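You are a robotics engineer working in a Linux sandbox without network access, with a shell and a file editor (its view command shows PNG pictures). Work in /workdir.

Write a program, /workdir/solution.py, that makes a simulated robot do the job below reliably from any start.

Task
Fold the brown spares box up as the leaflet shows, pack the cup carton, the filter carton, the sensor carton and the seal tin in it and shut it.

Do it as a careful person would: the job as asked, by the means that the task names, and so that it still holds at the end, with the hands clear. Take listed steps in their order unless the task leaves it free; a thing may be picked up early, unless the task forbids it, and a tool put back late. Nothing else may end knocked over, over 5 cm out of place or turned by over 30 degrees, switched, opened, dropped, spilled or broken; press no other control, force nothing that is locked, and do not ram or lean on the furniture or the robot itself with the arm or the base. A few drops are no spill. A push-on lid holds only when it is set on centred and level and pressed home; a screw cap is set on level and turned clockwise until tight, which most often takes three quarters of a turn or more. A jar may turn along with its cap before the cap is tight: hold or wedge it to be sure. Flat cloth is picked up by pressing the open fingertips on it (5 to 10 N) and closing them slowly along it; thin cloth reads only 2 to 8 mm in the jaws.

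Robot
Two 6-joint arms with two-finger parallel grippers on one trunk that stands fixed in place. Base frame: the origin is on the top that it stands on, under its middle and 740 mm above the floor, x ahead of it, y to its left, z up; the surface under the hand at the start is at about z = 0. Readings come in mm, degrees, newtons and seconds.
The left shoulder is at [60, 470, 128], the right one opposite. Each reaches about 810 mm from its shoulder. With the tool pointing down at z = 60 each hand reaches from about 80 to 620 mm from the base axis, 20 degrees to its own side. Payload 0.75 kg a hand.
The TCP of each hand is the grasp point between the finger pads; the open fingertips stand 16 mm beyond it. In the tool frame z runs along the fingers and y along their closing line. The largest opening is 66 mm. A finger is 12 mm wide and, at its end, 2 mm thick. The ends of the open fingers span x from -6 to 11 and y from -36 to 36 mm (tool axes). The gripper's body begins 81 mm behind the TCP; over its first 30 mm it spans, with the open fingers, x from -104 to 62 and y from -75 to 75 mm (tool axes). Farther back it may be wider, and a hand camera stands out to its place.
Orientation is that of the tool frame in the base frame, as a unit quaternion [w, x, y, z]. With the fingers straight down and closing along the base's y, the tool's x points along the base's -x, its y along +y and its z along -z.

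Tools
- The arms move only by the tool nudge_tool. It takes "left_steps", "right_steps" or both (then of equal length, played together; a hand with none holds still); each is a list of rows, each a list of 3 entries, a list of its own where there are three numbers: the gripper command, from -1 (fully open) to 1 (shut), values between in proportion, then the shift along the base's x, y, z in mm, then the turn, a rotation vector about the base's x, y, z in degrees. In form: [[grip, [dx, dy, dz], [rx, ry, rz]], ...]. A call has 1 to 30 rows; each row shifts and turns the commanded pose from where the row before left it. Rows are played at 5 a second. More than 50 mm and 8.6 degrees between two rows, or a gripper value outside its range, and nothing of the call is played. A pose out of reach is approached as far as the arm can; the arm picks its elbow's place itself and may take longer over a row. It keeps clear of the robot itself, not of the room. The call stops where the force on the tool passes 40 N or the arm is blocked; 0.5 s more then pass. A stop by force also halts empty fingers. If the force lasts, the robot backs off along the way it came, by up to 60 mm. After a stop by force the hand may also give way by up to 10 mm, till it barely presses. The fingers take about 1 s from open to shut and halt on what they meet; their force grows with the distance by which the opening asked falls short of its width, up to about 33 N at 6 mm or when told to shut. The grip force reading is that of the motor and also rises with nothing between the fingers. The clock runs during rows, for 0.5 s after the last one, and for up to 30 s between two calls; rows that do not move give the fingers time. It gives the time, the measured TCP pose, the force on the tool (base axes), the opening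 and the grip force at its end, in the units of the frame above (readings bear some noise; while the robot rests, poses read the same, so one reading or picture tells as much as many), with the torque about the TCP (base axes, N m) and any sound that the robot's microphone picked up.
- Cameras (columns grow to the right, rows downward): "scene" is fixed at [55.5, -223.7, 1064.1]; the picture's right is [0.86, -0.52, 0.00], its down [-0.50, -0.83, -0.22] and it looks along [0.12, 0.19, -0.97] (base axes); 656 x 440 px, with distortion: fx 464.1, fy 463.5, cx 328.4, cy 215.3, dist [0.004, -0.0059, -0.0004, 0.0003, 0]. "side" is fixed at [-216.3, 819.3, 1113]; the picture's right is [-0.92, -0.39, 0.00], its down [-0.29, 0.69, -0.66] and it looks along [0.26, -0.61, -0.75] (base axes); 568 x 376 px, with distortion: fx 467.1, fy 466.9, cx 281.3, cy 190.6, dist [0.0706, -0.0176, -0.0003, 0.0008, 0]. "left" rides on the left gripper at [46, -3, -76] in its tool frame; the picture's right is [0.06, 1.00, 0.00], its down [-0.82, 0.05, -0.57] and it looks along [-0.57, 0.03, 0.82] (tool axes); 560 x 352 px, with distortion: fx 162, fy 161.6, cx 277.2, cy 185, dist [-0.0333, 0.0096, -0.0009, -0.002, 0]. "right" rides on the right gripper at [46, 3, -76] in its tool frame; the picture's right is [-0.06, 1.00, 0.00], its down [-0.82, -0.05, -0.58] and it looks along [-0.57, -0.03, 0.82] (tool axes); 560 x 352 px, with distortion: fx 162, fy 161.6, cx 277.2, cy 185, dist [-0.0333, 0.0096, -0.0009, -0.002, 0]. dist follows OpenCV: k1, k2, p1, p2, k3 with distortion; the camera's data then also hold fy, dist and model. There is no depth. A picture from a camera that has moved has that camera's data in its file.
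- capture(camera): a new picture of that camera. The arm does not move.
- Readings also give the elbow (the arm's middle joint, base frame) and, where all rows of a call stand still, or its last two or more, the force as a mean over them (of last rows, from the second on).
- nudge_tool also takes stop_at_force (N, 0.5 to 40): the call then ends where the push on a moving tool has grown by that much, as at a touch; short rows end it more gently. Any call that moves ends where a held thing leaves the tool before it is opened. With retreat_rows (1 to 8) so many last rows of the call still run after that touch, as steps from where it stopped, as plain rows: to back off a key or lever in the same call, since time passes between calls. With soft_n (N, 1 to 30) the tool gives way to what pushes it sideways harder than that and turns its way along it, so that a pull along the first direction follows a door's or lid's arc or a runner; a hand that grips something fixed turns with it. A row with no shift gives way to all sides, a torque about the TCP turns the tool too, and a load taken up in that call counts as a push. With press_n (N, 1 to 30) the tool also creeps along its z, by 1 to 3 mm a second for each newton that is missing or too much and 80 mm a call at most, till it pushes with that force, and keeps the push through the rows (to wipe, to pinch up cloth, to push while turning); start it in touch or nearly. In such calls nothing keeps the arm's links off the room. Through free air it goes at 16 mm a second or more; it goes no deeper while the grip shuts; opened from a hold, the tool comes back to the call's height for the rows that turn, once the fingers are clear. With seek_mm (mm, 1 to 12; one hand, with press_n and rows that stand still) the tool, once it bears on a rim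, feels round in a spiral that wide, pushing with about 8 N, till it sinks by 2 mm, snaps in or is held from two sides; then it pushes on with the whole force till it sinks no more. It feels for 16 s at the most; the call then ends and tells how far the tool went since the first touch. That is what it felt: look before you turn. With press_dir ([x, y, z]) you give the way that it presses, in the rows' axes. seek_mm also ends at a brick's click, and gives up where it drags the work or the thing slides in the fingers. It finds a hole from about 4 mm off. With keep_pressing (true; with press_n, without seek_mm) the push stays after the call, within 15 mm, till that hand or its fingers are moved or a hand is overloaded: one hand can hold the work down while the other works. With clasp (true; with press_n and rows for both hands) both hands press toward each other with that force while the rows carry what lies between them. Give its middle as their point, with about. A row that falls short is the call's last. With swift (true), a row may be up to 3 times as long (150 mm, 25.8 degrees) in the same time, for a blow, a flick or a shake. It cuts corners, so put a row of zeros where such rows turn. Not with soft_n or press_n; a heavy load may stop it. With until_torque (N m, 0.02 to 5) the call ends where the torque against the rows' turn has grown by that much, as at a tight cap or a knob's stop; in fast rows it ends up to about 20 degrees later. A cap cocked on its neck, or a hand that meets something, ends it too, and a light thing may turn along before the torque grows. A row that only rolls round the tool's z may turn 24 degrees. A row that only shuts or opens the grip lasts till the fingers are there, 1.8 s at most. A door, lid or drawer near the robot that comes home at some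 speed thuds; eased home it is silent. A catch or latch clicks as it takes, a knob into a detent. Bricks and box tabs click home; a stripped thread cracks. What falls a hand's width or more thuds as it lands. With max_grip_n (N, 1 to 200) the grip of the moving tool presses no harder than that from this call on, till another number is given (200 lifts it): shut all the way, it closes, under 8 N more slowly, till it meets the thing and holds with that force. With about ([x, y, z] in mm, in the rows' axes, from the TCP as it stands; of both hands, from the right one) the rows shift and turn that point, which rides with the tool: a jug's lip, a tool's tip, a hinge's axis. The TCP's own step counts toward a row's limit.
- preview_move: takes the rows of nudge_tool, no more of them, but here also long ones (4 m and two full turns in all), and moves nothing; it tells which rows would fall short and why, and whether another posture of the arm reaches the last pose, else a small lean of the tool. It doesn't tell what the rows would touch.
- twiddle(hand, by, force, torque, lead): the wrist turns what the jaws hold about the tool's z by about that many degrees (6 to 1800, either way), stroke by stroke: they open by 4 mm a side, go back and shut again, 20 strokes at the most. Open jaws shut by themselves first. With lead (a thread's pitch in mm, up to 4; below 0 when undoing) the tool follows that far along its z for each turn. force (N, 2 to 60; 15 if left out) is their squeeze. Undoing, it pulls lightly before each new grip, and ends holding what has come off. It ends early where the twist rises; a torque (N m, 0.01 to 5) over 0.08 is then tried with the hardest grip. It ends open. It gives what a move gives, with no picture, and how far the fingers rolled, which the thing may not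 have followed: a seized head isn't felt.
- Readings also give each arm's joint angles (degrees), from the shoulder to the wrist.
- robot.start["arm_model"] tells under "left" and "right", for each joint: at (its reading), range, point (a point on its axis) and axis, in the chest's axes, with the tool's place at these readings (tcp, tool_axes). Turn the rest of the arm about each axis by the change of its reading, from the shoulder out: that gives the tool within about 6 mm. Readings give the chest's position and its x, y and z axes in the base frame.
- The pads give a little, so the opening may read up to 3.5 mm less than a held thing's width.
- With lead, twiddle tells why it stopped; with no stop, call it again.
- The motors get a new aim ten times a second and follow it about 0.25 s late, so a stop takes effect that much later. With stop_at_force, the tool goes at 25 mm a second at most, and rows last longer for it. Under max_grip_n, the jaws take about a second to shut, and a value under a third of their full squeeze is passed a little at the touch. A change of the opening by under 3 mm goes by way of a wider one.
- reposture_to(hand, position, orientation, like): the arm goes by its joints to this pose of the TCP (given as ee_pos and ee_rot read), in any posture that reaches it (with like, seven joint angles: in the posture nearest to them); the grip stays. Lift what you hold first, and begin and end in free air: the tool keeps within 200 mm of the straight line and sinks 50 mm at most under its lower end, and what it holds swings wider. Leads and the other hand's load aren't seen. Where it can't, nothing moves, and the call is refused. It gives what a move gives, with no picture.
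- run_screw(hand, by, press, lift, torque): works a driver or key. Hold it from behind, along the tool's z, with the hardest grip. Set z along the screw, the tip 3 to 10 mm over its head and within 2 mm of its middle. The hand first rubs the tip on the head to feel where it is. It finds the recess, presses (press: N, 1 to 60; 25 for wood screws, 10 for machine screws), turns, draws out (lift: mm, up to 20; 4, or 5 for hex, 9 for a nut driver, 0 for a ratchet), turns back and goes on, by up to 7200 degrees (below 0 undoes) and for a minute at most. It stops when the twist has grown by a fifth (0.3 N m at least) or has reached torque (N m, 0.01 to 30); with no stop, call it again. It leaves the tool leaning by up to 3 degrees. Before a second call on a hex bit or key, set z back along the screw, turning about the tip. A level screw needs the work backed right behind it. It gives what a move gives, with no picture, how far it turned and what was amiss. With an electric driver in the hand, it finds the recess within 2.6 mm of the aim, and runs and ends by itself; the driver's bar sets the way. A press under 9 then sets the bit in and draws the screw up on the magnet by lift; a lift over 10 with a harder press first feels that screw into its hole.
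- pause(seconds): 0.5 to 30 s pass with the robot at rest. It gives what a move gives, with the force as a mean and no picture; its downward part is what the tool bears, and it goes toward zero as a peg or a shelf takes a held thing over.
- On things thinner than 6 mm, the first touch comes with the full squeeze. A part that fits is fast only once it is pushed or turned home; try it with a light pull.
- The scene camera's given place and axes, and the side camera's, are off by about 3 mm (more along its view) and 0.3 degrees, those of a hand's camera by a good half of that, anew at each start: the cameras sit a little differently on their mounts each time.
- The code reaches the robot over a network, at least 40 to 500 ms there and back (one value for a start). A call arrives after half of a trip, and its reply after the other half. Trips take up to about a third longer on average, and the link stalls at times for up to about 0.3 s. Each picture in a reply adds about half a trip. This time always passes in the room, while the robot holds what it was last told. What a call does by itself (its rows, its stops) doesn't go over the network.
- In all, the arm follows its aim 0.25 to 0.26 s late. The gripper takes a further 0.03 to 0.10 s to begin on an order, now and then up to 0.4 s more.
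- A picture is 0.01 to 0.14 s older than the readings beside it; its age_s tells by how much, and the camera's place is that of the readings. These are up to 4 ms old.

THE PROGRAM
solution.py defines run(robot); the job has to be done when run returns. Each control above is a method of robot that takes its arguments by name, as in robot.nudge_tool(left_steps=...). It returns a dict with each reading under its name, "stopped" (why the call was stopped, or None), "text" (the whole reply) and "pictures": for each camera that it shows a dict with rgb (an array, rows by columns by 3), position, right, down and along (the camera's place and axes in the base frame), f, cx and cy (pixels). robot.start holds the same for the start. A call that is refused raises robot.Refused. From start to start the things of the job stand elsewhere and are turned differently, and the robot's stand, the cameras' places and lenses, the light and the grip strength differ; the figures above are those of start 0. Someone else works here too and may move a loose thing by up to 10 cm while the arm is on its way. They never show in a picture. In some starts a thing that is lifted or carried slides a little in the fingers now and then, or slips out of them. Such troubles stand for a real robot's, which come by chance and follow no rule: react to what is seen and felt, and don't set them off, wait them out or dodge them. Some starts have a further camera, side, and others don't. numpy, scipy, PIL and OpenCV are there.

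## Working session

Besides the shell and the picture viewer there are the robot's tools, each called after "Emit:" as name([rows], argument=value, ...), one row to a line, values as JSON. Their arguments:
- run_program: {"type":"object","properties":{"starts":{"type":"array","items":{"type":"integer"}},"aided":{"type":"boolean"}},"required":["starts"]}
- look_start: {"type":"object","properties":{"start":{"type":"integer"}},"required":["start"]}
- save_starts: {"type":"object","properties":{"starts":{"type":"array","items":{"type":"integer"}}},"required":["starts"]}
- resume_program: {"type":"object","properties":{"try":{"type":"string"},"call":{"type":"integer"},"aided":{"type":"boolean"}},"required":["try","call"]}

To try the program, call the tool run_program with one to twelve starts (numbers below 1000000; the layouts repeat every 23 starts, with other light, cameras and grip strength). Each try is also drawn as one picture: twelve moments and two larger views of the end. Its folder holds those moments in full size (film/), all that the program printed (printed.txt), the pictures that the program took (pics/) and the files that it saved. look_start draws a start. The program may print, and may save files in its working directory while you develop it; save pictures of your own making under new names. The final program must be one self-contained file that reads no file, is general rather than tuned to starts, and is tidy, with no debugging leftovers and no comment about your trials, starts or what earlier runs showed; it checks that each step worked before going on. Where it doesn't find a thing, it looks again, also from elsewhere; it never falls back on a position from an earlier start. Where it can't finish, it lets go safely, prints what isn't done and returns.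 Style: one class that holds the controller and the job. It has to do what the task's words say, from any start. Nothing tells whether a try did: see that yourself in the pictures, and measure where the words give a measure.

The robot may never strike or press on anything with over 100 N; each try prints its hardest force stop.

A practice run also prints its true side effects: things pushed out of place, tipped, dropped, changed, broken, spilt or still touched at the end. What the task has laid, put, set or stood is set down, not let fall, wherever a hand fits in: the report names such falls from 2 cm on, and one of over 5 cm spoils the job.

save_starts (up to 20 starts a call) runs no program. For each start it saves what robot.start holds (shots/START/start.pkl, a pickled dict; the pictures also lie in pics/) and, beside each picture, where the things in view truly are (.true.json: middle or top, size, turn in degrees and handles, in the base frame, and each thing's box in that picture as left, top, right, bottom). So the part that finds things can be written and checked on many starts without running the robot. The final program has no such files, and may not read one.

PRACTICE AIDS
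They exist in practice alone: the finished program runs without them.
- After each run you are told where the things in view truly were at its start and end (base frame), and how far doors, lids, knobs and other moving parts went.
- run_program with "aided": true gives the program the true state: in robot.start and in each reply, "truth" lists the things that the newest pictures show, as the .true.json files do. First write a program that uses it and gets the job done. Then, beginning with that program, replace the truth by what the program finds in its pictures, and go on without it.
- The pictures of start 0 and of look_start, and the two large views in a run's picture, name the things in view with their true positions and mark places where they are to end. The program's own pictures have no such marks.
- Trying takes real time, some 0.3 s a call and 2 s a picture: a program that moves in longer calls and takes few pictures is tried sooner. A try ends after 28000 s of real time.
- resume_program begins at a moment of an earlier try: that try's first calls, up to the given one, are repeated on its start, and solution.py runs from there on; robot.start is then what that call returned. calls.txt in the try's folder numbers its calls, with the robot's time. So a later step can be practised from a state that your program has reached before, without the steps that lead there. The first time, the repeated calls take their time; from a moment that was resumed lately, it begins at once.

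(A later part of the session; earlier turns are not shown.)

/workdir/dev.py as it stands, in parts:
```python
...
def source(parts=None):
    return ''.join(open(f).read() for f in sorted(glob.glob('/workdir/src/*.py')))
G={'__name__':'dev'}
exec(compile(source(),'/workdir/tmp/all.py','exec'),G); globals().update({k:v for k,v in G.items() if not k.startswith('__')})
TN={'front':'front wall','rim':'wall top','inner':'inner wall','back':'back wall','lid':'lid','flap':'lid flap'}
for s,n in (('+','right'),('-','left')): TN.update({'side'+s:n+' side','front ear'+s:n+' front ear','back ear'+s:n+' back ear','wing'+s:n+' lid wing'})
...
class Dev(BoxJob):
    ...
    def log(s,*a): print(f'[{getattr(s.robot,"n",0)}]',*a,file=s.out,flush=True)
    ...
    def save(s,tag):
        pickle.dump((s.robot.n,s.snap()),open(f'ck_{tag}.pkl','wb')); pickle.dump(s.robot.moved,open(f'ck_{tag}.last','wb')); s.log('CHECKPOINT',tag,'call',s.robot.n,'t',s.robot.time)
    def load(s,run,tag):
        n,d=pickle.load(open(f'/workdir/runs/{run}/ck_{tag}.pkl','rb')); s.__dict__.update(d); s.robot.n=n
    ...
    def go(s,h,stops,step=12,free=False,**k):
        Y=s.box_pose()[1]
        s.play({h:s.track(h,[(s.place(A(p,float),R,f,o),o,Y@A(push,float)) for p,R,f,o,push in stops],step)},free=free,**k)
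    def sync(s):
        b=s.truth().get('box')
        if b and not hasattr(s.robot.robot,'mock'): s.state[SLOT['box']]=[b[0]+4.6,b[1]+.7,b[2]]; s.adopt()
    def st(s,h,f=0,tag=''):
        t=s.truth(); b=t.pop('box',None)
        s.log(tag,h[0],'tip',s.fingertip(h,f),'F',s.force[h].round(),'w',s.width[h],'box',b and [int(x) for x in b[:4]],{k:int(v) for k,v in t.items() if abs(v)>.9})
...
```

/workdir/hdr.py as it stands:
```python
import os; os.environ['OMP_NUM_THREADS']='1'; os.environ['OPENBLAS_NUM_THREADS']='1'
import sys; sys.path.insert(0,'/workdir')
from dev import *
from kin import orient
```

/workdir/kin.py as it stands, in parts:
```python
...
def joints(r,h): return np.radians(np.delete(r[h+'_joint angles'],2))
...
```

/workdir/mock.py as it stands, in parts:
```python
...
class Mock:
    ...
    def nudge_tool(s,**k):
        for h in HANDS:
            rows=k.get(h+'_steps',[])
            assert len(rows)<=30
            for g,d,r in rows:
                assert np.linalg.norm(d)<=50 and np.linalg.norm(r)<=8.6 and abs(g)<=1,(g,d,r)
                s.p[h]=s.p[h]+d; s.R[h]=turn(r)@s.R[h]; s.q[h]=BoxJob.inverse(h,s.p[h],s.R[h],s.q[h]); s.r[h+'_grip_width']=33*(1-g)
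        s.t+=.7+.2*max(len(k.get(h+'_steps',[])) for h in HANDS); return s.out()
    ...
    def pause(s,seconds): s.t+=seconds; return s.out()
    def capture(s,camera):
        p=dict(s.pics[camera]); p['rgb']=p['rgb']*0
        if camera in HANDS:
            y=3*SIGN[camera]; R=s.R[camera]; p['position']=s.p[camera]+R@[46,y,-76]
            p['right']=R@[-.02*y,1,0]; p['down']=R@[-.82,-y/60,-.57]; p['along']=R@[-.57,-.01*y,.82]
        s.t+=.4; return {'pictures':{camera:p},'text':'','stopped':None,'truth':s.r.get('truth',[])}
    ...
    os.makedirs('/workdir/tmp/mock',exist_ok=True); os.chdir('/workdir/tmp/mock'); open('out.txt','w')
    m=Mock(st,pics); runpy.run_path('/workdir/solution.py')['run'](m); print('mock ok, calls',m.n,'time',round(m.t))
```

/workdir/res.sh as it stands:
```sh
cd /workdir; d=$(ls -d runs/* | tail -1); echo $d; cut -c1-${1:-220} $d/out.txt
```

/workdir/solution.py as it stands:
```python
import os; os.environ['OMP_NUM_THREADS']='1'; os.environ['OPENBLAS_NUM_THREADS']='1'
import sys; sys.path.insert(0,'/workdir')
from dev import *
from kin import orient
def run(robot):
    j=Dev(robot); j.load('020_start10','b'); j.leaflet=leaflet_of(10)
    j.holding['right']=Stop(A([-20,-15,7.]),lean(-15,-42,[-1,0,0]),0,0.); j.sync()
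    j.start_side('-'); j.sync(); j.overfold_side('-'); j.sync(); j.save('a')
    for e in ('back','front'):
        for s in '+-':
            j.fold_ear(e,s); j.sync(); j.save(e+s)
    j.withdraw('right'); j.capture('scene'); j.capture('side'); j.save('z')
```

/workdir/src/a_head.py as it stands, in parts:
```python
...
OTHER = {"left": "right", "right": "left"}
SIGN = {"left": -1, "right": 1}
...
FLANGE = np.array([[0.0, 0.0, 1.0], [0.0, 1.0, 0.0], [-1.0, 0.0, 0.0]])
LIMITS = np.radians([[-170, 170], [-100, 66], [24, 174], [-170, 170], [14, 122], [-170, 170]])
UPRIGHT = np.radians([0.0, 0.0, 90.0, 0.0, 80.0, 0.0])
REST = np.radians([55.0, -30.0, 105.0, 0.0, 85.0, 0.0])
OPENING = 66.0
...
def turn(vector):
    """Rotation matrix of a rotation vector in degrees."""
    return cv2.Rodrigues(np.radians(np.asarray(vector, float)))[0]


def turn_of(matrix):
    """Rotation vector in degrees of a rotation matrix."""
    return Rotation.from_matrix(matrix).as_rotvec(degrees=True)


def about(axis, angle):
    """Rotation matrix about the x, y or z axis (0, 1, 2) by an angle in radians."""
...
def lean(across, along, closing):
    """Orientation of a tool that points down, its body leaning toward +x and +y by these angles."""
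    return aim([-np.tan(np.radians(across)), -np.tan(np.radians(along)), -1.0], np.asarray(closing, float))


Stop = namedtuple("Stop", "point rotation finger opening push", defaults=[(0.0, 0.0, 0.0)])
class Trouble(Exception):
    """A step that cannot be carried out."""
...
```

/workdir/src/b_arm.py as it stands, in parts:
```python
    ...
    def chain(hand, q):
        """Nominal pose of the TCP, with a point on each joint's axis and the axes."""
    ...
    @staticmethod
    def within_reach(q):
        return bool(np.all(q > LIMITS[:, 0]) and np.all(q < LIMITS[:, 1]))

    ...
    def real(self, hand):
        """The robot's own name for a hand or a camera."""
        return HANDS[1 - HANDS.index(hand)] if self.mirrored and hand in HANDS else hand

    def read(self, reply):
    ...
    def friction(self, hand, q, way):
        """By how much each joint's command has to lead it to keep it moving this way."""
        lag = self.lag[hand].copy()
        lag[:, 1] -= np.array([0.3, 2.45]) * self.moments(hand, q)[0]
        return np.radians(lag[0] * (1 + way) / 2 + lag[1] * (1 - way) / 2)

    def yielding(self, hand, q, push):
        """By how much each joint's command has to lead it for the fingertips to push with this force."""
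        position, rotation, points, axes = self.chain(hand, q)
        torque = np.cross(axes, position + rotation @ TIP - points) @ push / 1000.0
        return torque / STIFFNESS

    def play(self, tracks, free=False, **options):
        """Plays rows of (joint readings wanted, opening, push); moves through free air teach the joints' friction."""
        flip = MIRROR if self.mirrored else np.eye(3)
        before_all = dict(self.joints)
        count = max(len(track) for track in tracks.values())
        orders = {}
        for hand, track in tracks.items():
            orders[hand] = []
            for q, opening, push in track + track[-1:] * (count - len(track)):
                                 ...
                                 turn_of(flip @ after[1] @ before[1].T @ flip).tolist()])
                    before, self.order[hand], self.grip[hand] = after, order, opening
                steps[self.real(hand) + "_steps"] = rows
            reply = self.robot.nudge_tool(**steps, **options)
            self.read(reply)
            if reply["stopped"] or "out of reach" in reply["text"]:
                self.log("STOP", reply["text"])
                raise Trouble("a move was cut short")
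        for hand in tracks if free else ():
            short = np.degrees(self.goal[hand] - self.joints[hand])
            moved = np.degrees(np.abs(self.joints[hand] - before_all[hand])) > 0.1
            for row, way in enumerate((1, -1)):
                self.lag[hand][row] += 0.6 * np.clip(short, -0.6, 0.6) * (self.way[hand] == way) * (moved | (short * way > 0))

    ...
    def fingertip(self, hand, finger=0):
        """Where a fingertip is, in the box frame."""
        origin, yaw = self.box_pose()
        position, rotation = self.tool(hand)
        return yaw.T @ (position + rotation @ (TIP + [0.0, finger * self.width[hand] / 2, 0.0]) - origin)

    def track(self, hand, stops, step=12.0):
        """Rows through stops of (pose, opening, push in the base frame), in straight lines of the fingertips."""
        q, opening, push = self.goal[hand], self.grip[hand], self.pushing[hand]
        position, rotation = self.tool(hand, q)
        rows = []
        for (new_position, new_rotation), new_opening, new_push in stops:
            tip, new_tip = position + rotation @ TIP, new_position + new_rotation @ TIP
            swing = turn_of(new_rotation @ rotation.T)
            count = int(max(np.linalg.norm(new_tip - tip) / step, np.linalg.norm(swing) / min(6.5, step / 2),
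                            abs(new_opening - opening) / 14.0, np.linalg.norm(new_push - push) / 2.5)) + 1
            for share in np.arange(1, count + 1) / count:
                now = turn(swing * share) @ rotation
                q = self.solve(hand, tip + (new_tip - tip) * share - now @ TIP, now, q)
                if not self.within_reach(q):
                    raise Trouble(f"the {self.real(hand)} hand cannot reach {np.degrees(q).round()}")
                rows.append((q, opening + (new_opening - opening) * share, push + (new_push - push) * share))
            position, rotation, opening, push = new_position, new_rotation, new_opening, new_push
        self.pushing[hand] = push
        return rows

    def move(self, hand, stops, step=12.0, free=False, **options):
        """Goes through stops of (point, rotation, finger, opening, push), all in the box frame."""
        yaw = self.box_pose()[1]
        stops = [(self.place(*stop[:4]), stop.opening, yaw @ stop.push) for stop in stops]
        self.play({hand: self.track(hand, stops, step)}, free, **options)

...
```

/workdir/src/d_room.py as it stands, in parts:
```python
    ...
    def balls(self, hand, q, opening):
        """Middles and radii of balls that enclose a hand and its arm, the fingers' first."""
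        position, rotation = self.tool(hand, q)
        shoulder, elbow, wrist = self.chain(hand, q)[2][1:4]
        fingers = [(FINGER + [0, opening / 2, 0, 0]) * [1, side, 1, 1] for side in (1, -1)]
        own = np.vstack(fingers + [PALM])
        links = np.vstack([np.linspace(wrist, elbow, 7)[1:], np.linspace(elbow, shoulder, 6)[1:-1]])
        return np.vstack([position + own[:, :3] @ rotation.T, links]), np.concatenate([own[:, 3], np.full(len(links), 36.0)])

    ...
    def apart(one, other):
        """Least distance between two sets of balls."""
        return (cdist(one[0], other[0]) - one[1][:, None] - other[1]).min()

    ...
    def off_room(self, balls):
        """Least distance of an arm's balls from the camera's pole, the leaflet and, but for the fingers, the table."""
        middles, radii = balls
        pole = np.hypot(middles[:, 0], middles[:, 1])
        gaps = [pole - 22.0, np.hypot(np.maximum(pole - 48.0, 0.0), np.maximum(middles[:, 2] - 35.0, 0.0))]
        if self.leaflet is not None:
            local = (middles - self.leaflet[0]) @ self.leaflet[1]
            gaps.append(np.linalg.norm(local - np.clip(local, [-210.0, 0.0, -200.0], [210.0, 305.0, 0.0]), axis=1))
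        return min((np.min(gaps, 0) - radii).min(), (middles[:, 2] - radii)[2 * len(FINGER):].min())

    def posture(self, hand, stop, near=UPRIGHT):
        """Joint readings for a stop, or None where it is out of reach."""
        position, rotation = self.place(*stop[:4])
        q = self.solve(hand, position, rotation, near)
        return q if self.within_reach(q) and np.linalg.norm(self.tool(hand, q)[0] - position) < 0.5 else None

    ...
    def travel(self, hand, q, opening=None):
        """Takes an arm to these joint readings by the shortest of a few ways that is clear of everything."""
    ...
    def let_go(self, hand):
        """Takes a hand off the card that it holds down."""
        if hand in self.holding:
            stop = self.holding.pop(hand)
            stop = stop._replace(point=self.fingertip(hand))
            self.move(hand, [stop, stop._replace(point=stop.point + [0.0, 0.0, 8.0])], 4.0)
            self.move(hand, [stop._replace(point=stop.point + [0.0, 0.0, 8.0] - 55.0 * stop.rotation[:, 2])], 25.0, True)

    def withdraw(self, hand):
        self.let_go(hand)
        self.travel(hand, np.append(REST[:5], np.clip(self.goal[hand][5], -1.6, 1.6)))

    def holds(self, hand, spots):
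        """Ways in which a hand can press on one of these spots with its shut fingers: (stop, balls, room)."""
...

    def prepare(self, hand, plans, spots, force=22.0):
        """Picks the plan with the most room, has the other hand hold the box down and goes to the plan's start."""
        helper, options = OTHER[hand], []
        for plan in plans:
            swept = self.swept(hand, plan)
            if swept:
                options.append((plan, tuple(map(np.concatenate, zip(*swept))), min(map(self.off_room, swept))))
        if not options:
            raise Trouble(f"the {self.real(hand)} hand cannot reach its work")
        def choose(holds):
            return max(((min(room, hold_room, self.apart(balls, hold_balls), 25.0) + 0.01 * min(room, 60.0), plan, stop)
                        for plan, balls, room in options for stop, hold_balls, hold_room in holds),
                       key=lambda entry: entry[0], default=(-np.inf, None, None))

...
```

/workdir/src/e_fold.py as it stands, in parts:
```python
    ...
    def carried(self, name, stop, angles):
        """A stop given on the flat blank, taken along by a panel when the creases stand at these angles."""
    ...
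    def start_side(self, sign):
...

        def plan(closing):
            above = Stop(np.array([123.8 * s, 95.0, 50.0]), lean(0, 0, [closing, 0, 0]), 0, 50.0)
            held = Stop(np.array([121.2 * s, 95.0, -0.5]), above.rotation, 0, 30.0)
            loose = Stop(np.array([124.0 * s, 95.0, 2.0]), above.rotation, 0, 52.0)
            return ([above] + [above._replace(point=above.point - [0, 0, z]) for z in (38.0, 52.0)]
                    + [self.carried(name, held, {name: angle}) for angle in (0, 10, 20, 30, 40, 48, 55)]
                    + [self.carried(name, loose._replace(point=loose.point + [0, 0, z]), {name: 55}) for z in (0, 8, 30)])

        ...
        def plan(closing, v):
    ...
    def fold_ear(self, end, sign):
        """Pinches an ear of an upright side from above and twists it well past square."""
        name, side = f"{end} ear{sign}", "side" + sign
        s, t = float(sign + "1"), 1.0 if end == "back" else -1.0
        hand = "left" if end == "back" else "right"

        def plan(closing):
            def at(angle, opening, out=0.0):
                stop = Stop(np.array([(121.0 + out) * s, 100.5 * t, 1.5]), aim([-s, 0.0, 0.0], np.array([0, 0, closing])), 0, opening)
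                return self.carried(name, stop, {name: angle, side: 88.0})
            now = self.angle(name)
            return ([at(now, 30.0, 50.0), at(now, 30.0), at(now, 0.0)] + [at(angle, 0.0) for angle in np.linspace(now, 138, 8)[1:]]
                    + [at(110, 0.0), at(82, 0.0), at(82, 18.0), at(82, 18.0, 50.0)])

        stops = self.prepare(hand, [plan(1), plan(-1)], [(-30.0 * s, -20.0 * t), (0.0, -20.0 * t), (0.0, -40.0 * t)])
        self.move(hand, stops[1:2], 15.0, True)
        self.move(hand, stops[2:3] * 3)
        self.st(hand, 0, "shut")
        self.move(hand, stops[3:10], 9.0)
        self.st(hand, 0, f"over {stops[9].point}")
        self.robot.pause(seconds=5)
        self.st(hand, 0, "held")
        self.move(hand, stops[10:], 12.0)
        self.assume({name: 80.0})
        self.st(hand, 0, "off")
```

```bash
cd /workdir; python3 - <<'E'
s=open('src/b_arm.py').read()
s=s.replace("""    def within_reach(q):
        return bool(np.all(q > LIMITS[:, 0]) and np.all(q < LIMITS[:, 1]))""","""    def within_reach(q, slack=0.0):
        return bool(np.all(q > LIMITS[:, 0] - slack * SLACK) and np.all(q < LIMITS[:, 1] + slack * SLACK))""")
s=s.replace("if not self.within_reach(q):\n                    raise","if not self.within_reach(q, 1.0):\n                    raise")
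open('src/b_arm.py','w').write(s)
s=open('src/a_head.py').read()
s=s.replace("UPRIGHT =","SLACK = np.radians([3.0, 3.0, 4.0, 4.0, 7.0, 4.0])\nUPRIGHT =",1)
open('src/a_head.py','w').write(s)
s=open('solution.py').read()
s=s.replace("    j.holding['right']=Stop(A([-20,-15,7.]),lean(-15,-42,[-1,0,0]),0,0.); j.sync()","    j.sync(); j.go('right',[([-20,-15,7],lean(-15,-42,[-1,0,0]),0,0,Z),([-20,-25,40],lean(-15,-25,[-1,0,0]),0,0,Z)],6)")
open('solution.py','w').write(s)
E
time python3 mock.py 020_start10 b; grep -E "CLOSE|hold " tmp/mock/out.txt
```

```text
Traceback (most recent call last):
  File "/workdir/mock.py", line 39, in <module>
    m=Mock(st,pics); runpy.run_path('/workdir/solution.py')['run'](m); print('mock ok, calls',m.n,'time',round(m.t))
                     ~~~~~~~~~~~~~~~~~~~~~~~~~~~~~~~~~~~~~~~~~~~~~^^^
  File "/workdir/solution.py", line 7, in run
    j.sync(); j.go('right',[([-20,-15,7],lean(-15,-42,[-1,0,0]),0,0,Z),([-20,-25,40],lean(-15,-25,[-1,0,0]),0,0,Z)],6)
              ~~~~^^^^^^^^^^^^^^^^^^^^^^^^^^^^^^^^^^^^^^^^^^^^^^^^^^^^^^^^^^^^^^^^^^^^^^^^^^^^^^^^^^^^^^^^^^^^^^^^^^^^
  File "/workdir/dev.py", line 70, in go
    s.play({h:s.track(h,[(s.place(A(p,float),R,f,o),o,Y@A(push,float)) for p,R,f,o,push in stops],step)},free=free,**k)
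              ~~~~~~~^^^^^^^^^^^^^^^^^^^^^^^^^^^^^^^^^^^^^^^^^^^^^^^^^^^^^^^^^^^^^^^^^^^^^^^^^^^^^^^^^^
  File "/workdir/tmp/all.py", line 321, in track
dev.Trouble: the right hand cannot reach [ 78.  29. 103. -21.   6.   8.]

real	0m0.468s
user	0m0.349s
sys	0m0.023s
```

```bash
cd /workdir; sed -i "s/    j.sync(); j.go('right'/    SLACK[4]=.24; j.sync(); j.go('right'/" solution.py; time python3 mock.py 020_start10 b; grep -E "CLOSE|hold " tmp/mock/out.txt
```

```text
[83] hold right 11 (array([  0. , -40. ,   6.5]), array([ 17.6,  54.6, -81.9]), array([-49.5,  76.8,  40.6]))Traceback (most recent call last):
  File "/workdir/mock.py", line 39, in <module>
    m=Mock(st,pics); runpy.run_path('/workdir/solution.py')['run'](m); print('mock ok, calls',m.n,'time',round(m.t))
                     ~~~~~~~~~~~~~~~~~~~~~~~~~~~~~~~~~~~~~~~~~~~~~^^^
  File "/workdir/solution.py", line 8, in run
    j.start_side('-'); j.sync(); j.overfold_side('-'); j.sync(); j.save('a')
    ~~~~~~~~~~~~^^^^^
  File "/workdir/tmp/all.py", line 740, in start_side
  File "/workdir/tmp/all.py", line 691, in prepare
  File "/workdir/tmp/all.py", line 632, in travel
  File "/workdir/dev.py", line 67, in play
    return super().play(tracks,free,**k)
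           ~~~~~~~~~~~~^^^^^^^^^^^^^^^^^
  File "/workdir/tmp/all.py", line 279, in play
  File "/workdir/dev.py", line 16, in f
    r=getattr(s.robot,n)(**k); s.n+=1; s.last=r
  File "/workdir/mock.py", line 22, in nudge_tool
    assert np.linalg.norm(d)<=50 and np.linalg.norm(r)<=8.6 and abs(g)<=1,(g,d,r)
           ^^^^^^^^^^^^^^^^^^^^^^^^^^^^^^^^^^^^^^^^^^^^^^^^^^^^^^^^^^^^^^
AssertionError: (1.0, [3.1078238480213543, -4.806302634703513, 15.63578193623826], [3.867237312238315, 3.809469174497181, -7.2209942391893795])

real	0m1.189s
user	0m1.047s
sys	0m0.034s
```

```bash
cd /workdir; python3 - <<'E'
s=open('src/b_arm.py').read()
a=s.index("    def play(self"); b=s.index("        for hand in tracks if free")
s=s[:a]+'''    def rows_for(self, hand, track):
        """The robot's rows for a track, with each joint's command leading it by its friction and by the push."""
        flip = MIRROR if self.mirrored else np.eye(3)
        rows = []
        for q, opening, push in track:
            lead = self.yielding(hand, q, push)
            change = np.degrees(q + lead - self.goal[hand] - self.lead[hand])
            self.way[hand] = np.clip(self.way[hand] + change / 0.06, -1.0, 1.0)
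            order = q + lead + self.friction(hand, q, self.way[hand])
            before, after = self.chain(hand, self.order[hand]), self.chain(hand, order)
            shift, twist = flip @ (after[0] - before[0]), turn_of(flip @ after[1] @ before[1].T @ flip)
            parts = int(max(np.linalg.norm(shift) / 49.0, np.linalg.norm(twist) / 8.5)) + 1
            grip = float(np.clip(1.0 - 2.0 * opening / OPENING, -1.0, 1.0))
            rows += [[grip, (shift / parts).tolist(), (twist / parts).tolist()]] * parts
            self.goal[hand], self.lead[hand], self.order[hand], self.grip[hand] = q, lead, order, opening
        return rows

    def play(self, tracks, free=False, **options):
        """Plays tracks of (joint readings, opening, push); moves through free air teach the joints' friction."""
        before_all = dict(self.joints)
        rows = {self.real(hand) + "_steps": self.rows_for(hand, track) for hand, track in tracks.items()}
        count = max(map(len, rows.values()))
        for mine in rows.values():
            mine += [[mine[-1][0], [0.0] * 3, [0.0] * 3]] * (count - len(mine))
        for first in range(0, count, 30):
            reply = self.robot.nudge_tool(**{key: mine[first:first + 30] for key, mine in rows.items()}, **options)
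            self.read(reply)
            if reply["stopped"] or "out of reach" in reply["text"]:
                self.log("STOP", reply["text"])
                raise Trouble("a move was cut short")
'''+s[b:]
open('src/b_arm.py','w').write(s)
s=open('dev.py').read()
s=s.replace("G={'__name__':'dev'}\n","G={'__name__':'dev'}\nopen('/workdir/tmp/all.py','w').write(source())\n")
open('dev.py','w').write(s)
E
time python3 mock.py 020_start10 b; grep -E "CLOSE|hold " tmp/mock/out.txt
```

```text
mock ok, calls 64 time 193
[83] hold right 11 (array([  0. , -40. ,   6.5]), array([ 17.6,  54.6, -81.9]), array([-49.5,  76.8,  40.6]))
[119] hold left 20 (array([ 0. , 20. ,  5.5]), array([ 16.1, -39.1, -90.6]), array([ 89.8, -32.3,  29.9]))
[132] hold left -3 (array([30. , 20. ,  4.5]), array([ -6.1, -25.1, -96.6]), array([-44.9,  87.1, -19.8]))
[141] CLOSE arms 4
[141] CLOSE right {'pole': (-4, [-120, -25, -148])}
[144] CLOSE arms 5
[144] CLOSE right {'pole': (-5, [-120, 25, -148])}
real	0m5.937s
user	0m5.360s
sys	0m0.070s
```

```bash
cd /workdir; python3 - <<'E'
s=open('src/e_fold.py').read()
s=s.replace("[(-30.0 * s, -20.0 * t), (0.0, -20.0 * t), (0.0, -40.0 * t)])","[(u * s, -v * t) for u in (-55.0, -25.0, 5.0) for v in (20.0, 50.0)])")
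open('src/e_fold.py','w').write(s)
E
time python3 mock.py 020_start10 b; grep -E "CLOSE|hold " tmp/mock/out.txt
```

```text
mock ok, calls 64 time 193
[83] hold right 11 (array([  0. , -40. ,   6.5]), array([ 17.6,  54.6, -81.9]), array([-49.5,  76.8,  40.6]))
[119] hold left 22 (array([ 5. , 20. ,  5.5]), array([ 16.6, -38.9, -90.6]), array([ 90.2, -31.3,  29.9]))
[132] hold left -3 (array([55. , 20. ,  4.5]), array([ -4.8, -25.4, -96.6]), array([-49.5,  84.6, -19.8]))
[141] CLOSE right {'pole': (-4, [-120, -25, -148])}
[144] CLOSE right {'pole': (-5, [-120, 25, -148])}
real	0m6.567s
user	0m6.113s
sys	0m0.094s
```

```bash
cd /workdir; python3 - <<'E'
s=open('src/e_fold.py').read()
s=s.replace("""        def plan(closing):
            def at(angle, opening, out=0.0):
                stop = Stop(np.array([(121.0 + out) * s, 100.5 * t, 1.5]), aim([-s, 0.0, 0.0], np.array([0, 0, closing])), 0, opening)
""","""        def plan(closing, tilt):
            def at(angle, opening, out=0.0):
                rotation = aim([-s, -tilt * t, 0.0], np.array([0, 0, closing]))
                stop = Stop(np.array([(121.0 + out) * s, (100.5 - 10.0 * tilt) * t, 1.5]), rotation, 0, opening)
""")
s=s.replace("stops = self.prepare(hand, [plan(1), plan(-1)], [(u","stops = self.prepare(hand, [plan(closing, tilt) for closing in (1, -1) for tilt in (0.0, 0.2, 0.4)], [(u")
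open('src/e_fold.py','w').write(s)
E
time python3 mock.py 020_start10 b; grep -E "CLOSE|hold " tmp/mock/out.txt
```

```text
mock ok, calls 65 time 196
[83] hold right 11 (array([  0. , -40. ,   6.5]), array([ 17.6,  54.6, -81.9]), array([-49.5,  76.8,  40.6]))
[119] hold left 22 (array([ 5. , 20. ,  5.5]), array([ 16.6, -38.9, -90.6]), array([ 90.2, -31.3,  29.9]))
[132] hold left 16 (array([-5. , 20. ,  6.5]), array([-18. , -54.5, -81.9]), array([-89.3, -26. ,  36.9]))
real	0m6.666s
user	0m6.372s
sys	0m0.066s
```

Emit:
resume_program(try="020_start10", call=82, aided=true)

```text
start 10: the program crashed; ended at 264 s after 39 calls; force stops 0; side effects: none; picture: runs/021_start10/film.png
truly, at the start (base frame, mm): brown spares box middle [216.0, 93.0, 2.0], turned 1.0 degrees; cup carton middle [227.0, -287.0, 15.0], turned 140.0 degrees; brown spares box inside top [215.0, 95.0, 3.0], turned 1.0 degrees; filter carton middle [164.0, -227.0, 14.0], turned 131.0 degrees; sensor carton middle [286.0, -226.0, 14.0], turned 133.0 degrees; seal tin middle [224.0, -164.0, 14.0], turned 136.0 degrees; leaflet middle [492.0, 107.0, 133.0], turned -85.0 degrees; brown spares box right front ear middle [338.0, -2.0, 2.0], turned to -0.0 degrees (shut 90.0, open 0.0); brown spares box right side middle [336.0, 96.0, 2.0], turned to 0.0 degrees (shut 90.0, open 0.0); brown spares box front wall middle [218.0, -3.0, 2.0], turned to -0.0 degrees (shut 90.0, open 0.0); brown spares box wall top middle [218.0, -30.0, 2.0], turned to -0.0 degrees (shut 90.0, open 0.0); brown spares box inner wall middle [219.0, -57.0, 2.0], turned to 0.0 degrees (shut 90.0, open 0.0); brown spares box right back ear middle [334.0, 191.0, 2.0], turned to 0.0 degrees (shut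 90.0, open 0.0); brown spares box back wall middle [213.0, 189.0, 2.0], turned to -0.0 degrees (shut 90.0, open 0.0); brown spares box left front ear middle [97.0, -7.0, 2.0], turned to -0.0 degrees (shut 90.0, open 0.0); brown spares box right lid wing middle [322.0, 285.0, 2.0], turned to 0.0 degrees (shut 90.0, open 0.0)
truly, at the end (base frame, mm): brown spares box middle [210.0, 86.0, 2.0], turned 0.0 degrees; cup carton middle [227.0, -287.0, 15.0], turned 140.0 degrees; brown spares box inside top [210.0, 88.0, 3.0], turned 0.0 degrees; filter carton middle [164.0, -227.0, 14.0], turned 131.0 degrees; sensor carton middle [286.0, -226.0, 14.0], turned 133.0 degrees; seal tin middle [224.0, -164.0, 14.0], turned 136.0 degrees; brown spares box left back ear middle [137.0, 159.0, 28.0], turned to 79.1 degrees (shut 90.0, open 0.0); brown spares box left side middle [111.0, 86.0, 26.0], turned to 83.7 degrees (shut 90.0, open 0.0); brown spares box back wall middle [210.0, 182.0, 2.0], turned to 0.0 degrees (shut 90.0, open 0.0); brown spares box left lid wing middle [99.0, 275.0, 2.0], turned to 0.0 degrees (shut 90.0, open 0.0); brown spares box right back ear middle [282.0, 159.0, 27.0], turned to 79.9 degrees (shut 90.0, open 0.0); brown spares box lid middle [210.0, 272.0, 2.0], turned to 0.0 degrees (shut 90.0, open 0.0); brown spares box left front ear middle [108.0, -12.0, 25.0], turned to -6.8 degrees (shut 90.0, open 0.0); brown spares box right side middle [309.0, 86.0, 26.0], turned to 85.5 degrees (shut 90.0, open 0.0); brown spares box front wall middle [211.0, -10.0, 2.0], turned to 0.3 degrees (shut 90.0, open 0.0); brown spares box wall top middle [211.0, -37.0, 2.0], turned to -0.0 degrees (shut 90.0, open 0.0)
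truly, parts that move: brown spares box right front ear turns from 90 (shut) to 0 (open) degrees: -0 at the start, -22.6 to -0 on the way, -8.5 at the end; brown spares box right side turns from 90 (shut) to 0 (open) degrees: 0 at the start, 0 to 144.3 on the way, 85.5 at the end; brown spares box front wall turns from 90 (shut) to 0 (open) degrees: -0 at the start, -0 to 0.3 on the way, 0.3 at the end; brown spares box wall top turns from 90 (shut) to 0 (open) degrees: -0 at the start, -0 to -0 on the way, -0 at the end; brown spares box inner wall turns from 90 (shut) to 0 (open) degrees: 0 at the start, 0 to 0 on the way, -0 at the end; brown spares box right back ear turns from 90 (shut) to 0 (open) degrees: 0 at the start, -22.5 to 137.3 on the way, 79.9 at the end; brown spares box back wall turns from 90 (shut) to 0 (open) degrees: -0 at the start, -0 to 0.1 on the way, 0 at the end; brown spares box left front ear turns from 90 (shut) to 0 (open) degrees: -0 at the start, -19.1 to -0 on the way, -6.8 at the end
Traceback (most recent call last):
  File "solution.py", line 11, in run
    j.fold_ear(e,s); j.sync(); j.save(e+s)
    ~~~~~~~~~~^^^^^
  File "/workdir/tmp/all.py", line 798, in fold_ear
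    stops = self.prepare(hand, [plan(closing, tilt) for closing in (1, -1) for tilt in (0.0, 0.2, 0.4)], [(u * s, -v * t) for u in (-55.0, -25.0, 5.0) for v in (20.0, 50.0)])
  File "/workdir/tmp/all.py", line 688, in prepare
    self.withdraw(hand)
    ~~~~~~~~~~~~~^^^^^^
  File "/workdir/tmp/all.py", line 645, in withdraw
    self.travel(hand, np.append(REST[:5], np.clip(self.goal[hand][5], -1.6, 1.6)))
    ~~~~~~~~~~~^^^^^^^^^^^^^^^^^^^^^^^^^^^^^^^^^^^^^^^^^^^^^^^^^^^^^^^^^^^^^^^^^^^
  File "/workdir/tmp/all.py", line 631, in travel
    self.play({hand: [(posture, opening, np.zeros(3)) for a, b in best[1] for posture in self.swing(hand, a, b)]}, True)
    ~~~~~~~~~^^^^^^^^^^^^^^^^^^^^^^^^^^^^^^^^^^^^^^^^^^^^^^^^^^^^^^^^^^^^^^^^^^^^^^^^^^^^^^^^^^^^^^^^^^^^^^^^^^^^^^^^^^^
  File "/workdir/dev.py", line 68, in play
    return super().play(tracks,free,**k)
           ~~~~~~~~~~~~^^^^^^^^^^^^^^^^^
  File "/workdir/tmp/all.py", line 282, in play
    raise Trouble("a move was cut short")
dev.Trouble: a move was cut short
```

```bash
cd /workdir; ./res.sh 260
```

```text
runs/021_start10
[83] hold right 11 (array([  0. , -40. ,   6.5]), array([ 17.6,  54.6, -81.9]), array([-49.5,  76.8,  40.6]))
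[92] down l tip [-124.1   95.    -0.3] F [-2. -0. 18.] w 49.9 box [211, 87, 1, 0] {'side+': 85, 'front ear+': -8}
[93] shut l tip [-120.4   95.1   -0.3] F [-4.  8. 13.] w 41.9 box [212, 87, 1, 0] {'side+': 85, 'front ear+': -8}
[95] up l tip [-111.3   94.1   20.8] F [-7. 10.  2.] w 41.8 box [212, 86, 1, 0] {'side+': 85, 'front ear+': -8, 'side-': 54, 'back ear-': 1}
[96] off l tip [-85.8  92.4  42.2] F [-3.  1. -7.] w 52.6 box [212, 86, 1, 0] {'side+': 85, 'front ear+': -8, 'side-': 27}
[102] over [-66.1  45.   24.6] l tip [-67.2  44.4  25.8] F [-6. -9.  9.] w 26.1 box [212, 86, 1, 0] {'side+': 85, 'front ear+': -8, 'side-': 141, 'front ear-': -15, 'back ear-': -15}
[103] held l tip [-67.2  44.4  25.8] F [-6. -9.  9.] w 26.1 box [212, 86, 1, 0] {'side+': 85, 'front ear+': -8, 'side-': 143, 'front ear-': -19, 'back ear-': -19}
[104] off l tip [-94.1  43.6  80.9] F [ 1.  1. -8.] w 36.7 box [212, 86, 1, 0] {'side+': 85, 'front ear+': -8, 'side-': 84, 'front ear-': -6, 'back ear-': -6}
[104] CHECKPOINT a call 104 t 202.8
[107] shut l tip [ 95.8 100.2  23.6] F [-2.  4.  3.] w 2.0 box [212, 85, 1, 0] {'side+': 89, 'front ear+': -8, 'back ear+': 2, 'side-': 84, 'front ear-': -6}
[109] over [76.  44.7 26.7] l tip [72.4 40.1 25.3] F [-8.  5. -3.] w 2.0 box [211, 86, 1, 0] {'side+': 86, 'front ear+': -8, 'back ear+': 135, 'side-': 84, 'front ear-': -6}
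[110] held l tip [72.4 40.1 25.3] F [-8.  5. -3.] w 2.0 box [211, 86, 1, 0] {'side+': 86, 'front ear+': -8, 'back ear+': 137, 'side-': 84, 'front ear-': -6}
[111] off l tip [70.3 75.6 79.1] F [-1.  2. -8.] w 18.2 box [211, 86, 1, 0] {'side+': 85, 'front ear+': -8, 'back ear+': 79, 'side-': 84, 'front ear-': -6}
[111] CHECKPOINT back+ call 111 t 228.1
[114] shut l tip [-97.  101.5  24.6] F [-3.  1.  7.] w 1.9 box [211, 85, 1, 0] {'side+': 85, 'front ear+': -8, 'side-': 89, 'front ear-': -6}
[116] over [-76.   44.7  26.7] l tip [-75.2  41.1  28.1] F [-0.  6. -6.] w 2.4 box [210, 86, 0, 0] {'side+': 85, 'front ear+': -8, 'back ear+': 79, 'side-': 82, 'front ear-': -6, 'back ear-': 134}
[117] held l tip [-75.2  41.1  28.1] F [-0.  6. -6.] w 2.4 box [210, 86, 0, 0] {'side+': 85, 'front ear+': -8, 'back ear+': 79, 'side-': 82, 'front ear-': -6, 'back ear-': 136}
[118] off l tip [-68.2  71.8  78.9] F [ 1.  1. -8.] w 18.4 box [210, 86, 0, 0] {'side+': 85, 'front ear+': -8, 'back ear+': 79, 'side-': 83, 'front ear-': -6, 'back ear-': 79}
[118] CHECKPOINT back- call 118 t 254.5
[118] hold left 22 (array([ 5. , 20. ,  5.5]), array([ 16.6, -38.9, -90.6]), array([ 90.2, -31.3,  29.9]))
[121] STOP time_s: 263.6
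left_ee_pos: [139.6, 164.3, 98.7]
left_ee_rot: [-0.005, 0.997, 0.077, -0.005]
left_contact_force: [0.3, -2.2, 0.5]
left_torque: [0.27, -0.02, -0.08]
left_grip_width: 18.4
left_grasp_force: 0.1
left_joint angles: [75.2, -2.1, 0.0, 118.1, 0.4, 64.6, -96.3]
left_elbow: [72.0, 421.1, 428.9]
right_ee_pos: [221.5, -221.2, 286.6]
right_ee_rot: [0.038, 0.322, 0.93, 0.174]
right_contact_force: [4.3, -1.9, 1.5]
right_torque: [-0.26, 0.25, 0.06]
right_grip_width: 0.0
right_grasp_force: 16.4
right_joint angles: [56.5, -24.4, 0.0, 105.3, 0.8, 78.6, 94.6]
right_elbow: [17.7, -528.1, 426.7]
right joints allow a turn about the tool's z of: [80.0, -270.0]
the right upper arm leant on something, up to 30 N
chest position: [0.1, -0.0, 127.9]
chest axes: [[1.0, -0.0001, 0.0001], [0.0001, 1.0, -0.0001], [-0.0001, 0.0001, 1.0]]
stops so far: 1
stopped in row 13 (right hand): the arm was blocked (upper arm on something outside); the commanded pose is now the measured one
```

View /workdir/runs/021_start10/film.png

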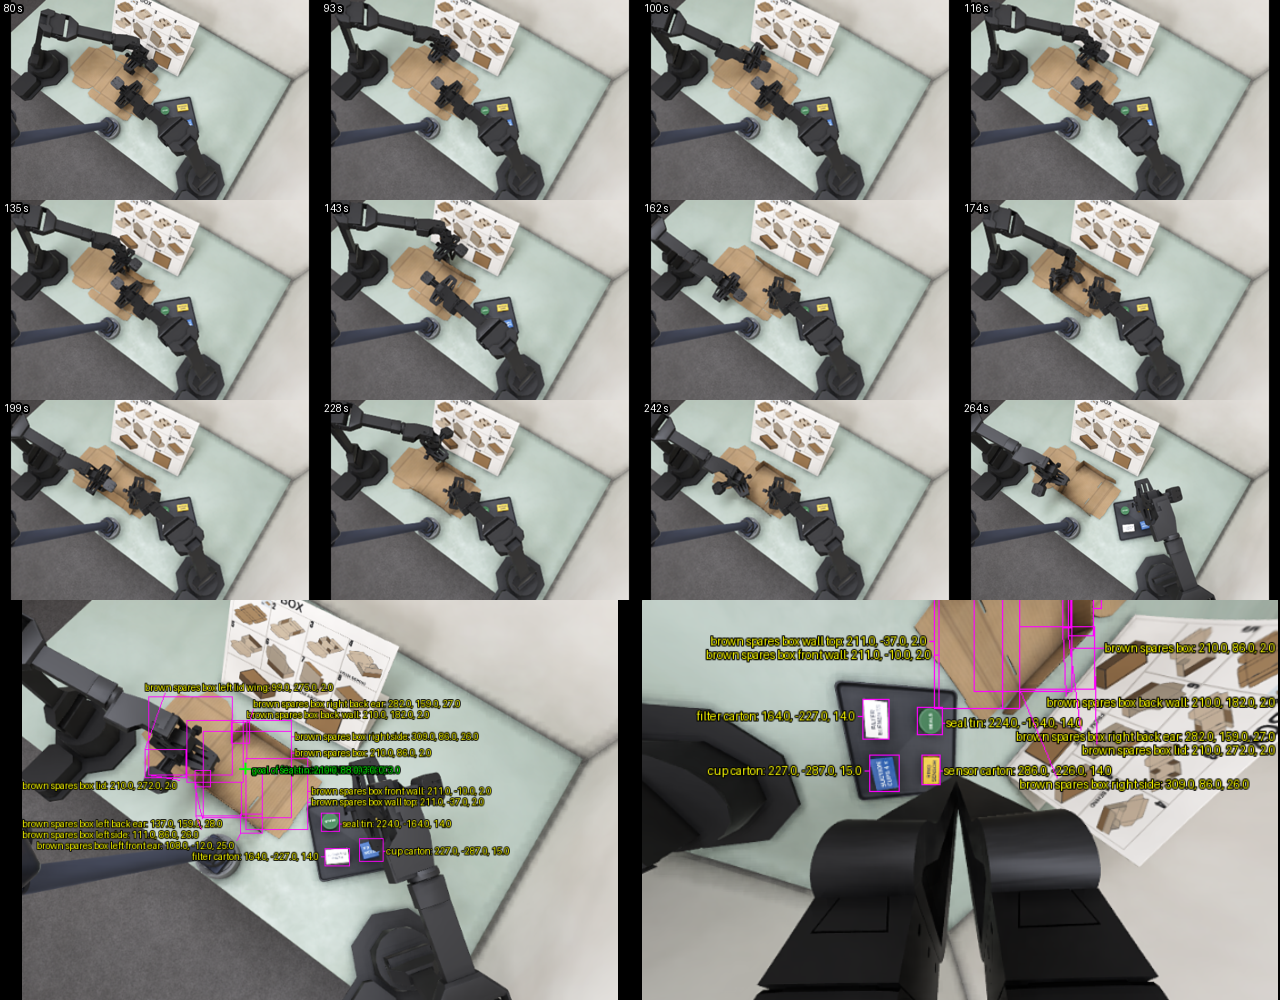

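```bash
cd /workdir
python3 - <<'E'
s=open('src/a_head.py').read()
s=s.replace("REST = np.radians([55.0, -30.0, 105.0, 0.0, 85.0, 0.0])","REST = np.radians([52.0, -6.0, 84.0, 0.0, 95.0, 0.0])")
s=s.replace("[-100, 66]","[-30, 66]")
open('src/a_head.py','w').write(s)
s=open('src/d_room.py').read()
s=s.replace("""        links = np.vstack([np.linspace(wrist, elbow, 7)[1:], np.linspace(elbow, shoulder, 6)[1:-1]])
""","""        crank = shoulder + about(2, SIGN[hand] * q[0]) @ about(1, q[1]) @ [0.0, 0.0, 300.0]
        links = np.vstack([np.linspace(wrist, elbow, 7)[1:], np.linspace(crank, shoulder, 5)[:-1]])
""")
s=s.replace("from the camera's pole, the leaflet and, but for the fingers, the table.","from the walls, the camera's pole, the leaflet and (but for the fingers) the table.")
s=s.replace("gaps = [pole - 22.0, ","gaps = [590.0 - np.abs(middles[:, 1]), pole - 22.0,\n                ")
a=s.index("    def prepare(")
s=s[:a]+'''    def choose(self, hand, plans, spots):
        """The plan with the most room and the other hand's hold for it; None for a hold that it may keep."""
        helper, options = OTHER[hand], []
        for plan in plans:
            swept = self.swept(hand, plan)
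            if swept:
                options.append((plan, tuple(map(np.concatenate, zip(*swept))), min(map(self.off_room, swept))))

        def best(holds):
            return max(((min(room, hold_room, self.apart(balls, hold_balls), 25.0) + 0.01 * min(room, 60.0), plan, stop)
                        for plan, balls, room in options for stop, hold_balls, hold_room in holds),
                       key=lambda entry: entry[0], default=(-np.inf, None, None))

        room, plan, stop = best([(None, self.balls(helper, self.joints[helper], self.width[helper]), np.inf)])
        if spots and not (helper in self.holding and room > 8.0 and cdist([self.fingertip(helper)[:2]], spots).min() < 12.0):
            room, plan, stop = best(self.holds(helper, spots))
        self.log("hold", helper, np.round(room), stop and (stop.point, stop.rotation[:, 2] * 100, stop.rotation[:, 0] * 100))
        if room < -5.0:
            raise Trouble(f"the {self.real(hand)} hand has no room for its work")
        return plan, stop

    def hold(self, hand, stop, force=22.0):
        """Presses the card down with the shut fingers and stays there."""
        self.let_go(hand)
        self.travel(hand, self.posture(hand, stop._replace(point=stop.point - 60.0 * stop.rotation[:, 2])), 0.0)
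        self.move(hand, [stop._replace(point=stop.point + [0.0, 0.0, 8.0])], 20.0)
        self.move(hand, [stop, stop._replace(push=(0.0, 0.0, -force))], 4.0)
        self.holding[hand] = stop

    def prepare(self, hand, plans, spots=()):
        """Picks a plan, has the other hand hold the card down at one of the spots and goes to the plan's start."""
        plan, hold = self.choose(hand, plans, spots)
        if hold:
            self.withdraw(hand)
            self.hold(OTHER[hand], hold)
        self.let_go(hand)
        self.travel(hand, self.posture(hand, plan[0]), plan[0].opening)
        return plan
'''
open('src/d_room.py','w').write(s)
E
cat >> src/e_fold.py <<'E'

    @staticmethod
    def tipped(stop, pivot, angle):
        """A stop turned about a line across the box that lies on the table at this y."""
        rotation, pivot = turn([angle, 0.0, 0.0]), np.array([0.0, pivot, 0.0])
        return stop._replace(point=pivot + rotation @ (stop.point - pivot), rotation=rotation @ stop.rotation)

    def front_plan(self, closing, u=25.0):
        """One finger lifts the front from below and rolls the inner wall over; the other then backs the front wall."""
        def at(front, over, reach, tilt, opening=None, push=(0.0, 0.0, 0.0)):
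            angles = {"front": front, "rim": over / 2, "inner": over / 2}
            tip = self.carried("inner", Stop(np.array([u, -126.7 - reach, 0.0]), np.eye(3), 0, 0.0), angles).point
            if opening is None:
                opening = (tip[1] + 73.0) / np.cos(np.radians(tilt))
            return Stop(tip, lean(0, -tilt, [0, closing, 0]), closing, opening, push)

        under = Stop(np.array([u, -150.0, 5.0]), lean(0, -38, [0, closing, 0]), closing, 0.0)
        rising = [at(front, 0.9 * front, 45.3, 38, 0.0) for front in (20, 28, 36)]
        return ([under._replace(point=under.point + [0.0, -45.0, 40.0]), under._replace(point=under.point + [0.0, -15.0, 8.0]), under]
                + [stop._replace(point=stop.point + [0.0, 10.0, -24.0]) for stop in rising]
                + [at(50, 45, 22, 38, 0.0), at(65, 60, 25, 38, 45.0), at(80, 75, 28, 38, 56.0, (0, 3, -5)),
                   at(90, 95, 30, 33, None, (0, 8, -10)), at(90, 115, 32, 23, None, (0, 10, -10)),
                   at(90, 135, 32, 13, None, (0, 10, -8)), at(90, 160, 32, 5, None, (0, 10, -4))])

    def fold_front(self):
        """Tips the blank up by a side to get a finger under the front, then folds the front wall over the ears."""
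        def lifting(closing):
            pinch = Stop(np.array([96.5, -15.0, 22.0]), lean(0, 15, [closing, 0, 0]), 0, 0.0)
            above = pinch._replace(point=pinch.point - 55.0 * pinch.rotation[:, 2], opening=30.0)
            return [above, pinch._replace(opening=30.0), pinch, self.tipped(pinch, 292.0, -10.0)]

        self.withdraw("right")
        lift = self.prepare("left", [lifting(1), lifting(-1)])
        self.move("left", lift[1:2], 15.0, True)
        self.move("left", lift[2:3] * 3)
        self.move("left", lift[3:], 8.0)
        self.st("left", 0, "lifted")
        plans = [self.front_plan(1), self.front_plan(-1)]
        stops, hold = self.choose("right", plans, [(u, v) for u in (-40.0, 0.0, 40.0) for v in (10.0, 35.0)])
        self.travel("right", self.posture("right", stops[0]), 0.0)
        self.move("right", stops[1:3], 10.0, True)
        self.capture("side")
        self.st("right", 0, "under")
        self.move("left", [self.tipped(lift[2], 292.0, -1.0)], 6.0)
        self.move("left", [lift[1], lift[0]])
        self.st("left", 0, "down")
        self.hold("left", hold)
        self.st("left", 0, "hold")
        self.sync()
        self.save("f1")
        self.roll_front(stops[0].finger)

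    def roll_front(self, closing):
        stops = self.front_plan(closing)
        for stop in stops[3:]:
            self.move("right", [stop], 6.0)
            self.st("right", closing, f"{stop.point} {stop.opening:.0f}")
        pinch = Stop(np.array([25.0, -68.2, 18.0]), lean(0, 0, [0, closing, 0]), 0, 0.0, (0, 8, -3))
        self.move("right", [pinch._replace(opening=12.0)] + [pinch] * 4, 6.0)
        self.st("right", 0, f"pinched {self.heard}")
        self.robot.pause(seconds=4)
        self.move("right", [pinch._replace(opening=22.0, push=(0, 0, 0))] * 3)
        self.st("right", 0, f"open {self.heard}")
        self.save("f2")
E
cat hdr.py - > solution.py <<'E'
def run(robot):
    j=Dev(robot); j.load('021_start10','back-')
    for s in '+-':
        j.fold_ear('front',s); j.sync(); j.save('front'+s)
    j.fold_front()
E
python3 mock.py 021_start10 back-; grep -E "CLOSE|hold " tmp/mock/out.txt
```

```text
mock ok, calls 54 time 145
[118] hold left 22.0 (array([ 5. , 20. ,  5.5]), array([ 16.6, -38.9, -90.6]), array([ 90.2, -31.3,  29.9]))
[131] hold left 16.0 (array([-5. , 20. ,  6.5]), array([-18. , -54.5, -81.9]), array([-89.3, -26. ,  36.9]))
[146] hold right 26.0 None
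[146] CLOSE left {'back': (0, [-21, 20, -28])}
[152] hold left 15.0 (array([ 0. , 35. ,  6.5]), array([-16.5, -54.9, -81.9]), array([ 88.5,  28.3, -36.9]))
[160] hold l tip [ -8.6  46.  -13.6] F [ 1.  1. -8.] w 0.0 box [210, 86, 0, 0] {'side+': 85, 'front ear+': -8, 'back ear+': 79, 'side-': 83, 'front ear-': -6, 'back ear-': 79}
```

Emit:
resume_program(try="021_start10", call=118, aided=true)

```text
start 10: the program ran to its end; ended at 413 s after 55 calls; force stops 0; side effects: sb box is still touched; sb box right front ear is still touched; picture: runs/022_start10/film.png
truly, at the start (base frame, mm): brown spares box middle [216.0, 93.0, 2.0], turned 1.0 degrees; cup carton middle [227.0, -287.0, 15.0], turned 140.0 degrees; brown spares box inside top [215.0, 95.0, 3.0], turned 1.0 degrees; filter carton middle [164.0, -227.0, 14.0], turned 131.0 degrees; sensor carton middle [286.0, -226.0, 14.0], turned 133.0 degrees; seal tin middle [224.0, -164.0, 14.0], turned 136.0 degrees; leaflet middle [492.0, 107.0, 133.0], turned -85.0 degrees; brown spares box right front ear middle [338.0, -2.0, 2.0], turned to -0.0 degrees (shut 90.0, open 0.0); brown spares box right side middle [336.0, 96.0, 2.0], turned to 0.0 degrees (shut 90.0, open 0.0); brown spares box front wall middle [218.0, -3.0, 2.0], turned to -0.0 degrees (shut 90.0, open 0.0); brown spares box wall top middle [218.0, -30.0, 2.0], turned to -0.0 degrees (shut 90.0, open 0.0); brown spares box inner wall middle [219.0, -57.0, 2.0], turned to 0.0 degrees (shut 90.0, open 0.0); brown spares box right back ear middle [334.0, 191.0, 2.0], turned to 0.0 degrees (shut 90.0, open 0.0); brown spares box back wall middle [213.0, 189.0, 2.0], turned to -0.0 degrees (shut 90.0, open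 0.0); brown spares box left front ear middle [97.0, -7.0, 2.0], turned to -0.0 degrees (shut 90.0, open 0.0); brown spares box right lid wing middle [322.0, 285.0, 2.0], turned to 0.0 degrees (shut 90.0, open 0.0)
truly, at the end (base frame, mm): brown spares box middle [210.0, 117.0, 2.0], turned 1.0 degrees; cup carton middle [227.0, -287.0, 15.0], turned 140.0 degrees; brown spares box inside top [210.0, 119.0, 3.0], turned 1.0 degrees; filter carton middle [164.0, -227.0, 14.0], turned 131.0 degrees; sensor carton middle [286.0, -226.0, 14.0], turned 133.0 degrees; seal tin middle [224.0, -164.0, 14.0], turned 136.0 degrees; brown spares box front wall middle [212.0, 21.0, 2.0], turned to 0.9 degrees (shut 90.0, open 0.0); brown spares box wall top middle [212.0, -6.0, 2.0], turned to 1.3 degrees (shut 90.0, open 0.0); brown spares box right front ear middle [282.0, 43.0, 28.0], turned to 76.7 degrees (shut 90.0, open 0.0); brown spares box inner wall middle [212.0, -33.0, 4.0], turned to 1.3 degrees (shut 90.0, open 0.0); brown spares box back wall middle [208.0, 213.0, 2.0], turned to 0.1 degrees (shut 90.0, open 0.0); brown spares box left back ear middle [136.0, 189.0, 28.0], turned to 78.8 degrees (shut 90.0, open 0.0); brown spares box right back ear middle [281.0, 191.0, 28.0], turned to 79.6 degrees (shut 90.0, open 0.0); brown spares box left side middle [111.0, 115.0, 26.0], turned to 84.8 degrees (shut 90.0, open 0.0); brown spares box right side middle [309.0, 119.0, 26.0], turned to 83.8 degrees (shut 90.0, open 0.0); brown spares box left front ear middle [141.0, 42.0, 28.0], turned to 78.7 degrees (shut 90.0, open 0.0)
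truly, parts that move: brown spares box right front ear turns from 90 (shut) to 0 (open) degrees: -0 at the start, -8.6 to 136.4 on the way, 76.7 at the end; brown spares box right side turns from 90 (shut) to 0 (open) degrees: 0 at the start, 0 to 89.7 on the way, 83.8 at the end; brown spares box front wall turns from 90 (shut) to 0 (open) degrees: -0 at the start, -0 to 14.4 on the way, 0.9 at the end; brown spares box wall top turns from 90 (shut) to 0 (open) degrees: -0 at the start, -0 to 7.8 on the way, 1.3 at the end; brown spares box inner wall turns from 90 (shut) to 0 (open) degrees: 0 at the start, 0 to 6.8 on the way, 1.3 at the end; brown spares box right back ear turns from 90 (shut) to 0 (open) degrees: 0 at the start, -8.6 to 137.3 on the way, 79.6 at the end; brown spares box back wall turns from 90 (shut) to 0 (open) degrees: -0 at the start, -0 to 2.2 on the way, 0.1 at the end; brown spares box left front ear turns from 90 (shut) to 0 (open) degrees: -0 at the start, -19.1 to 135.7 on the way, 78.7 at the end
```

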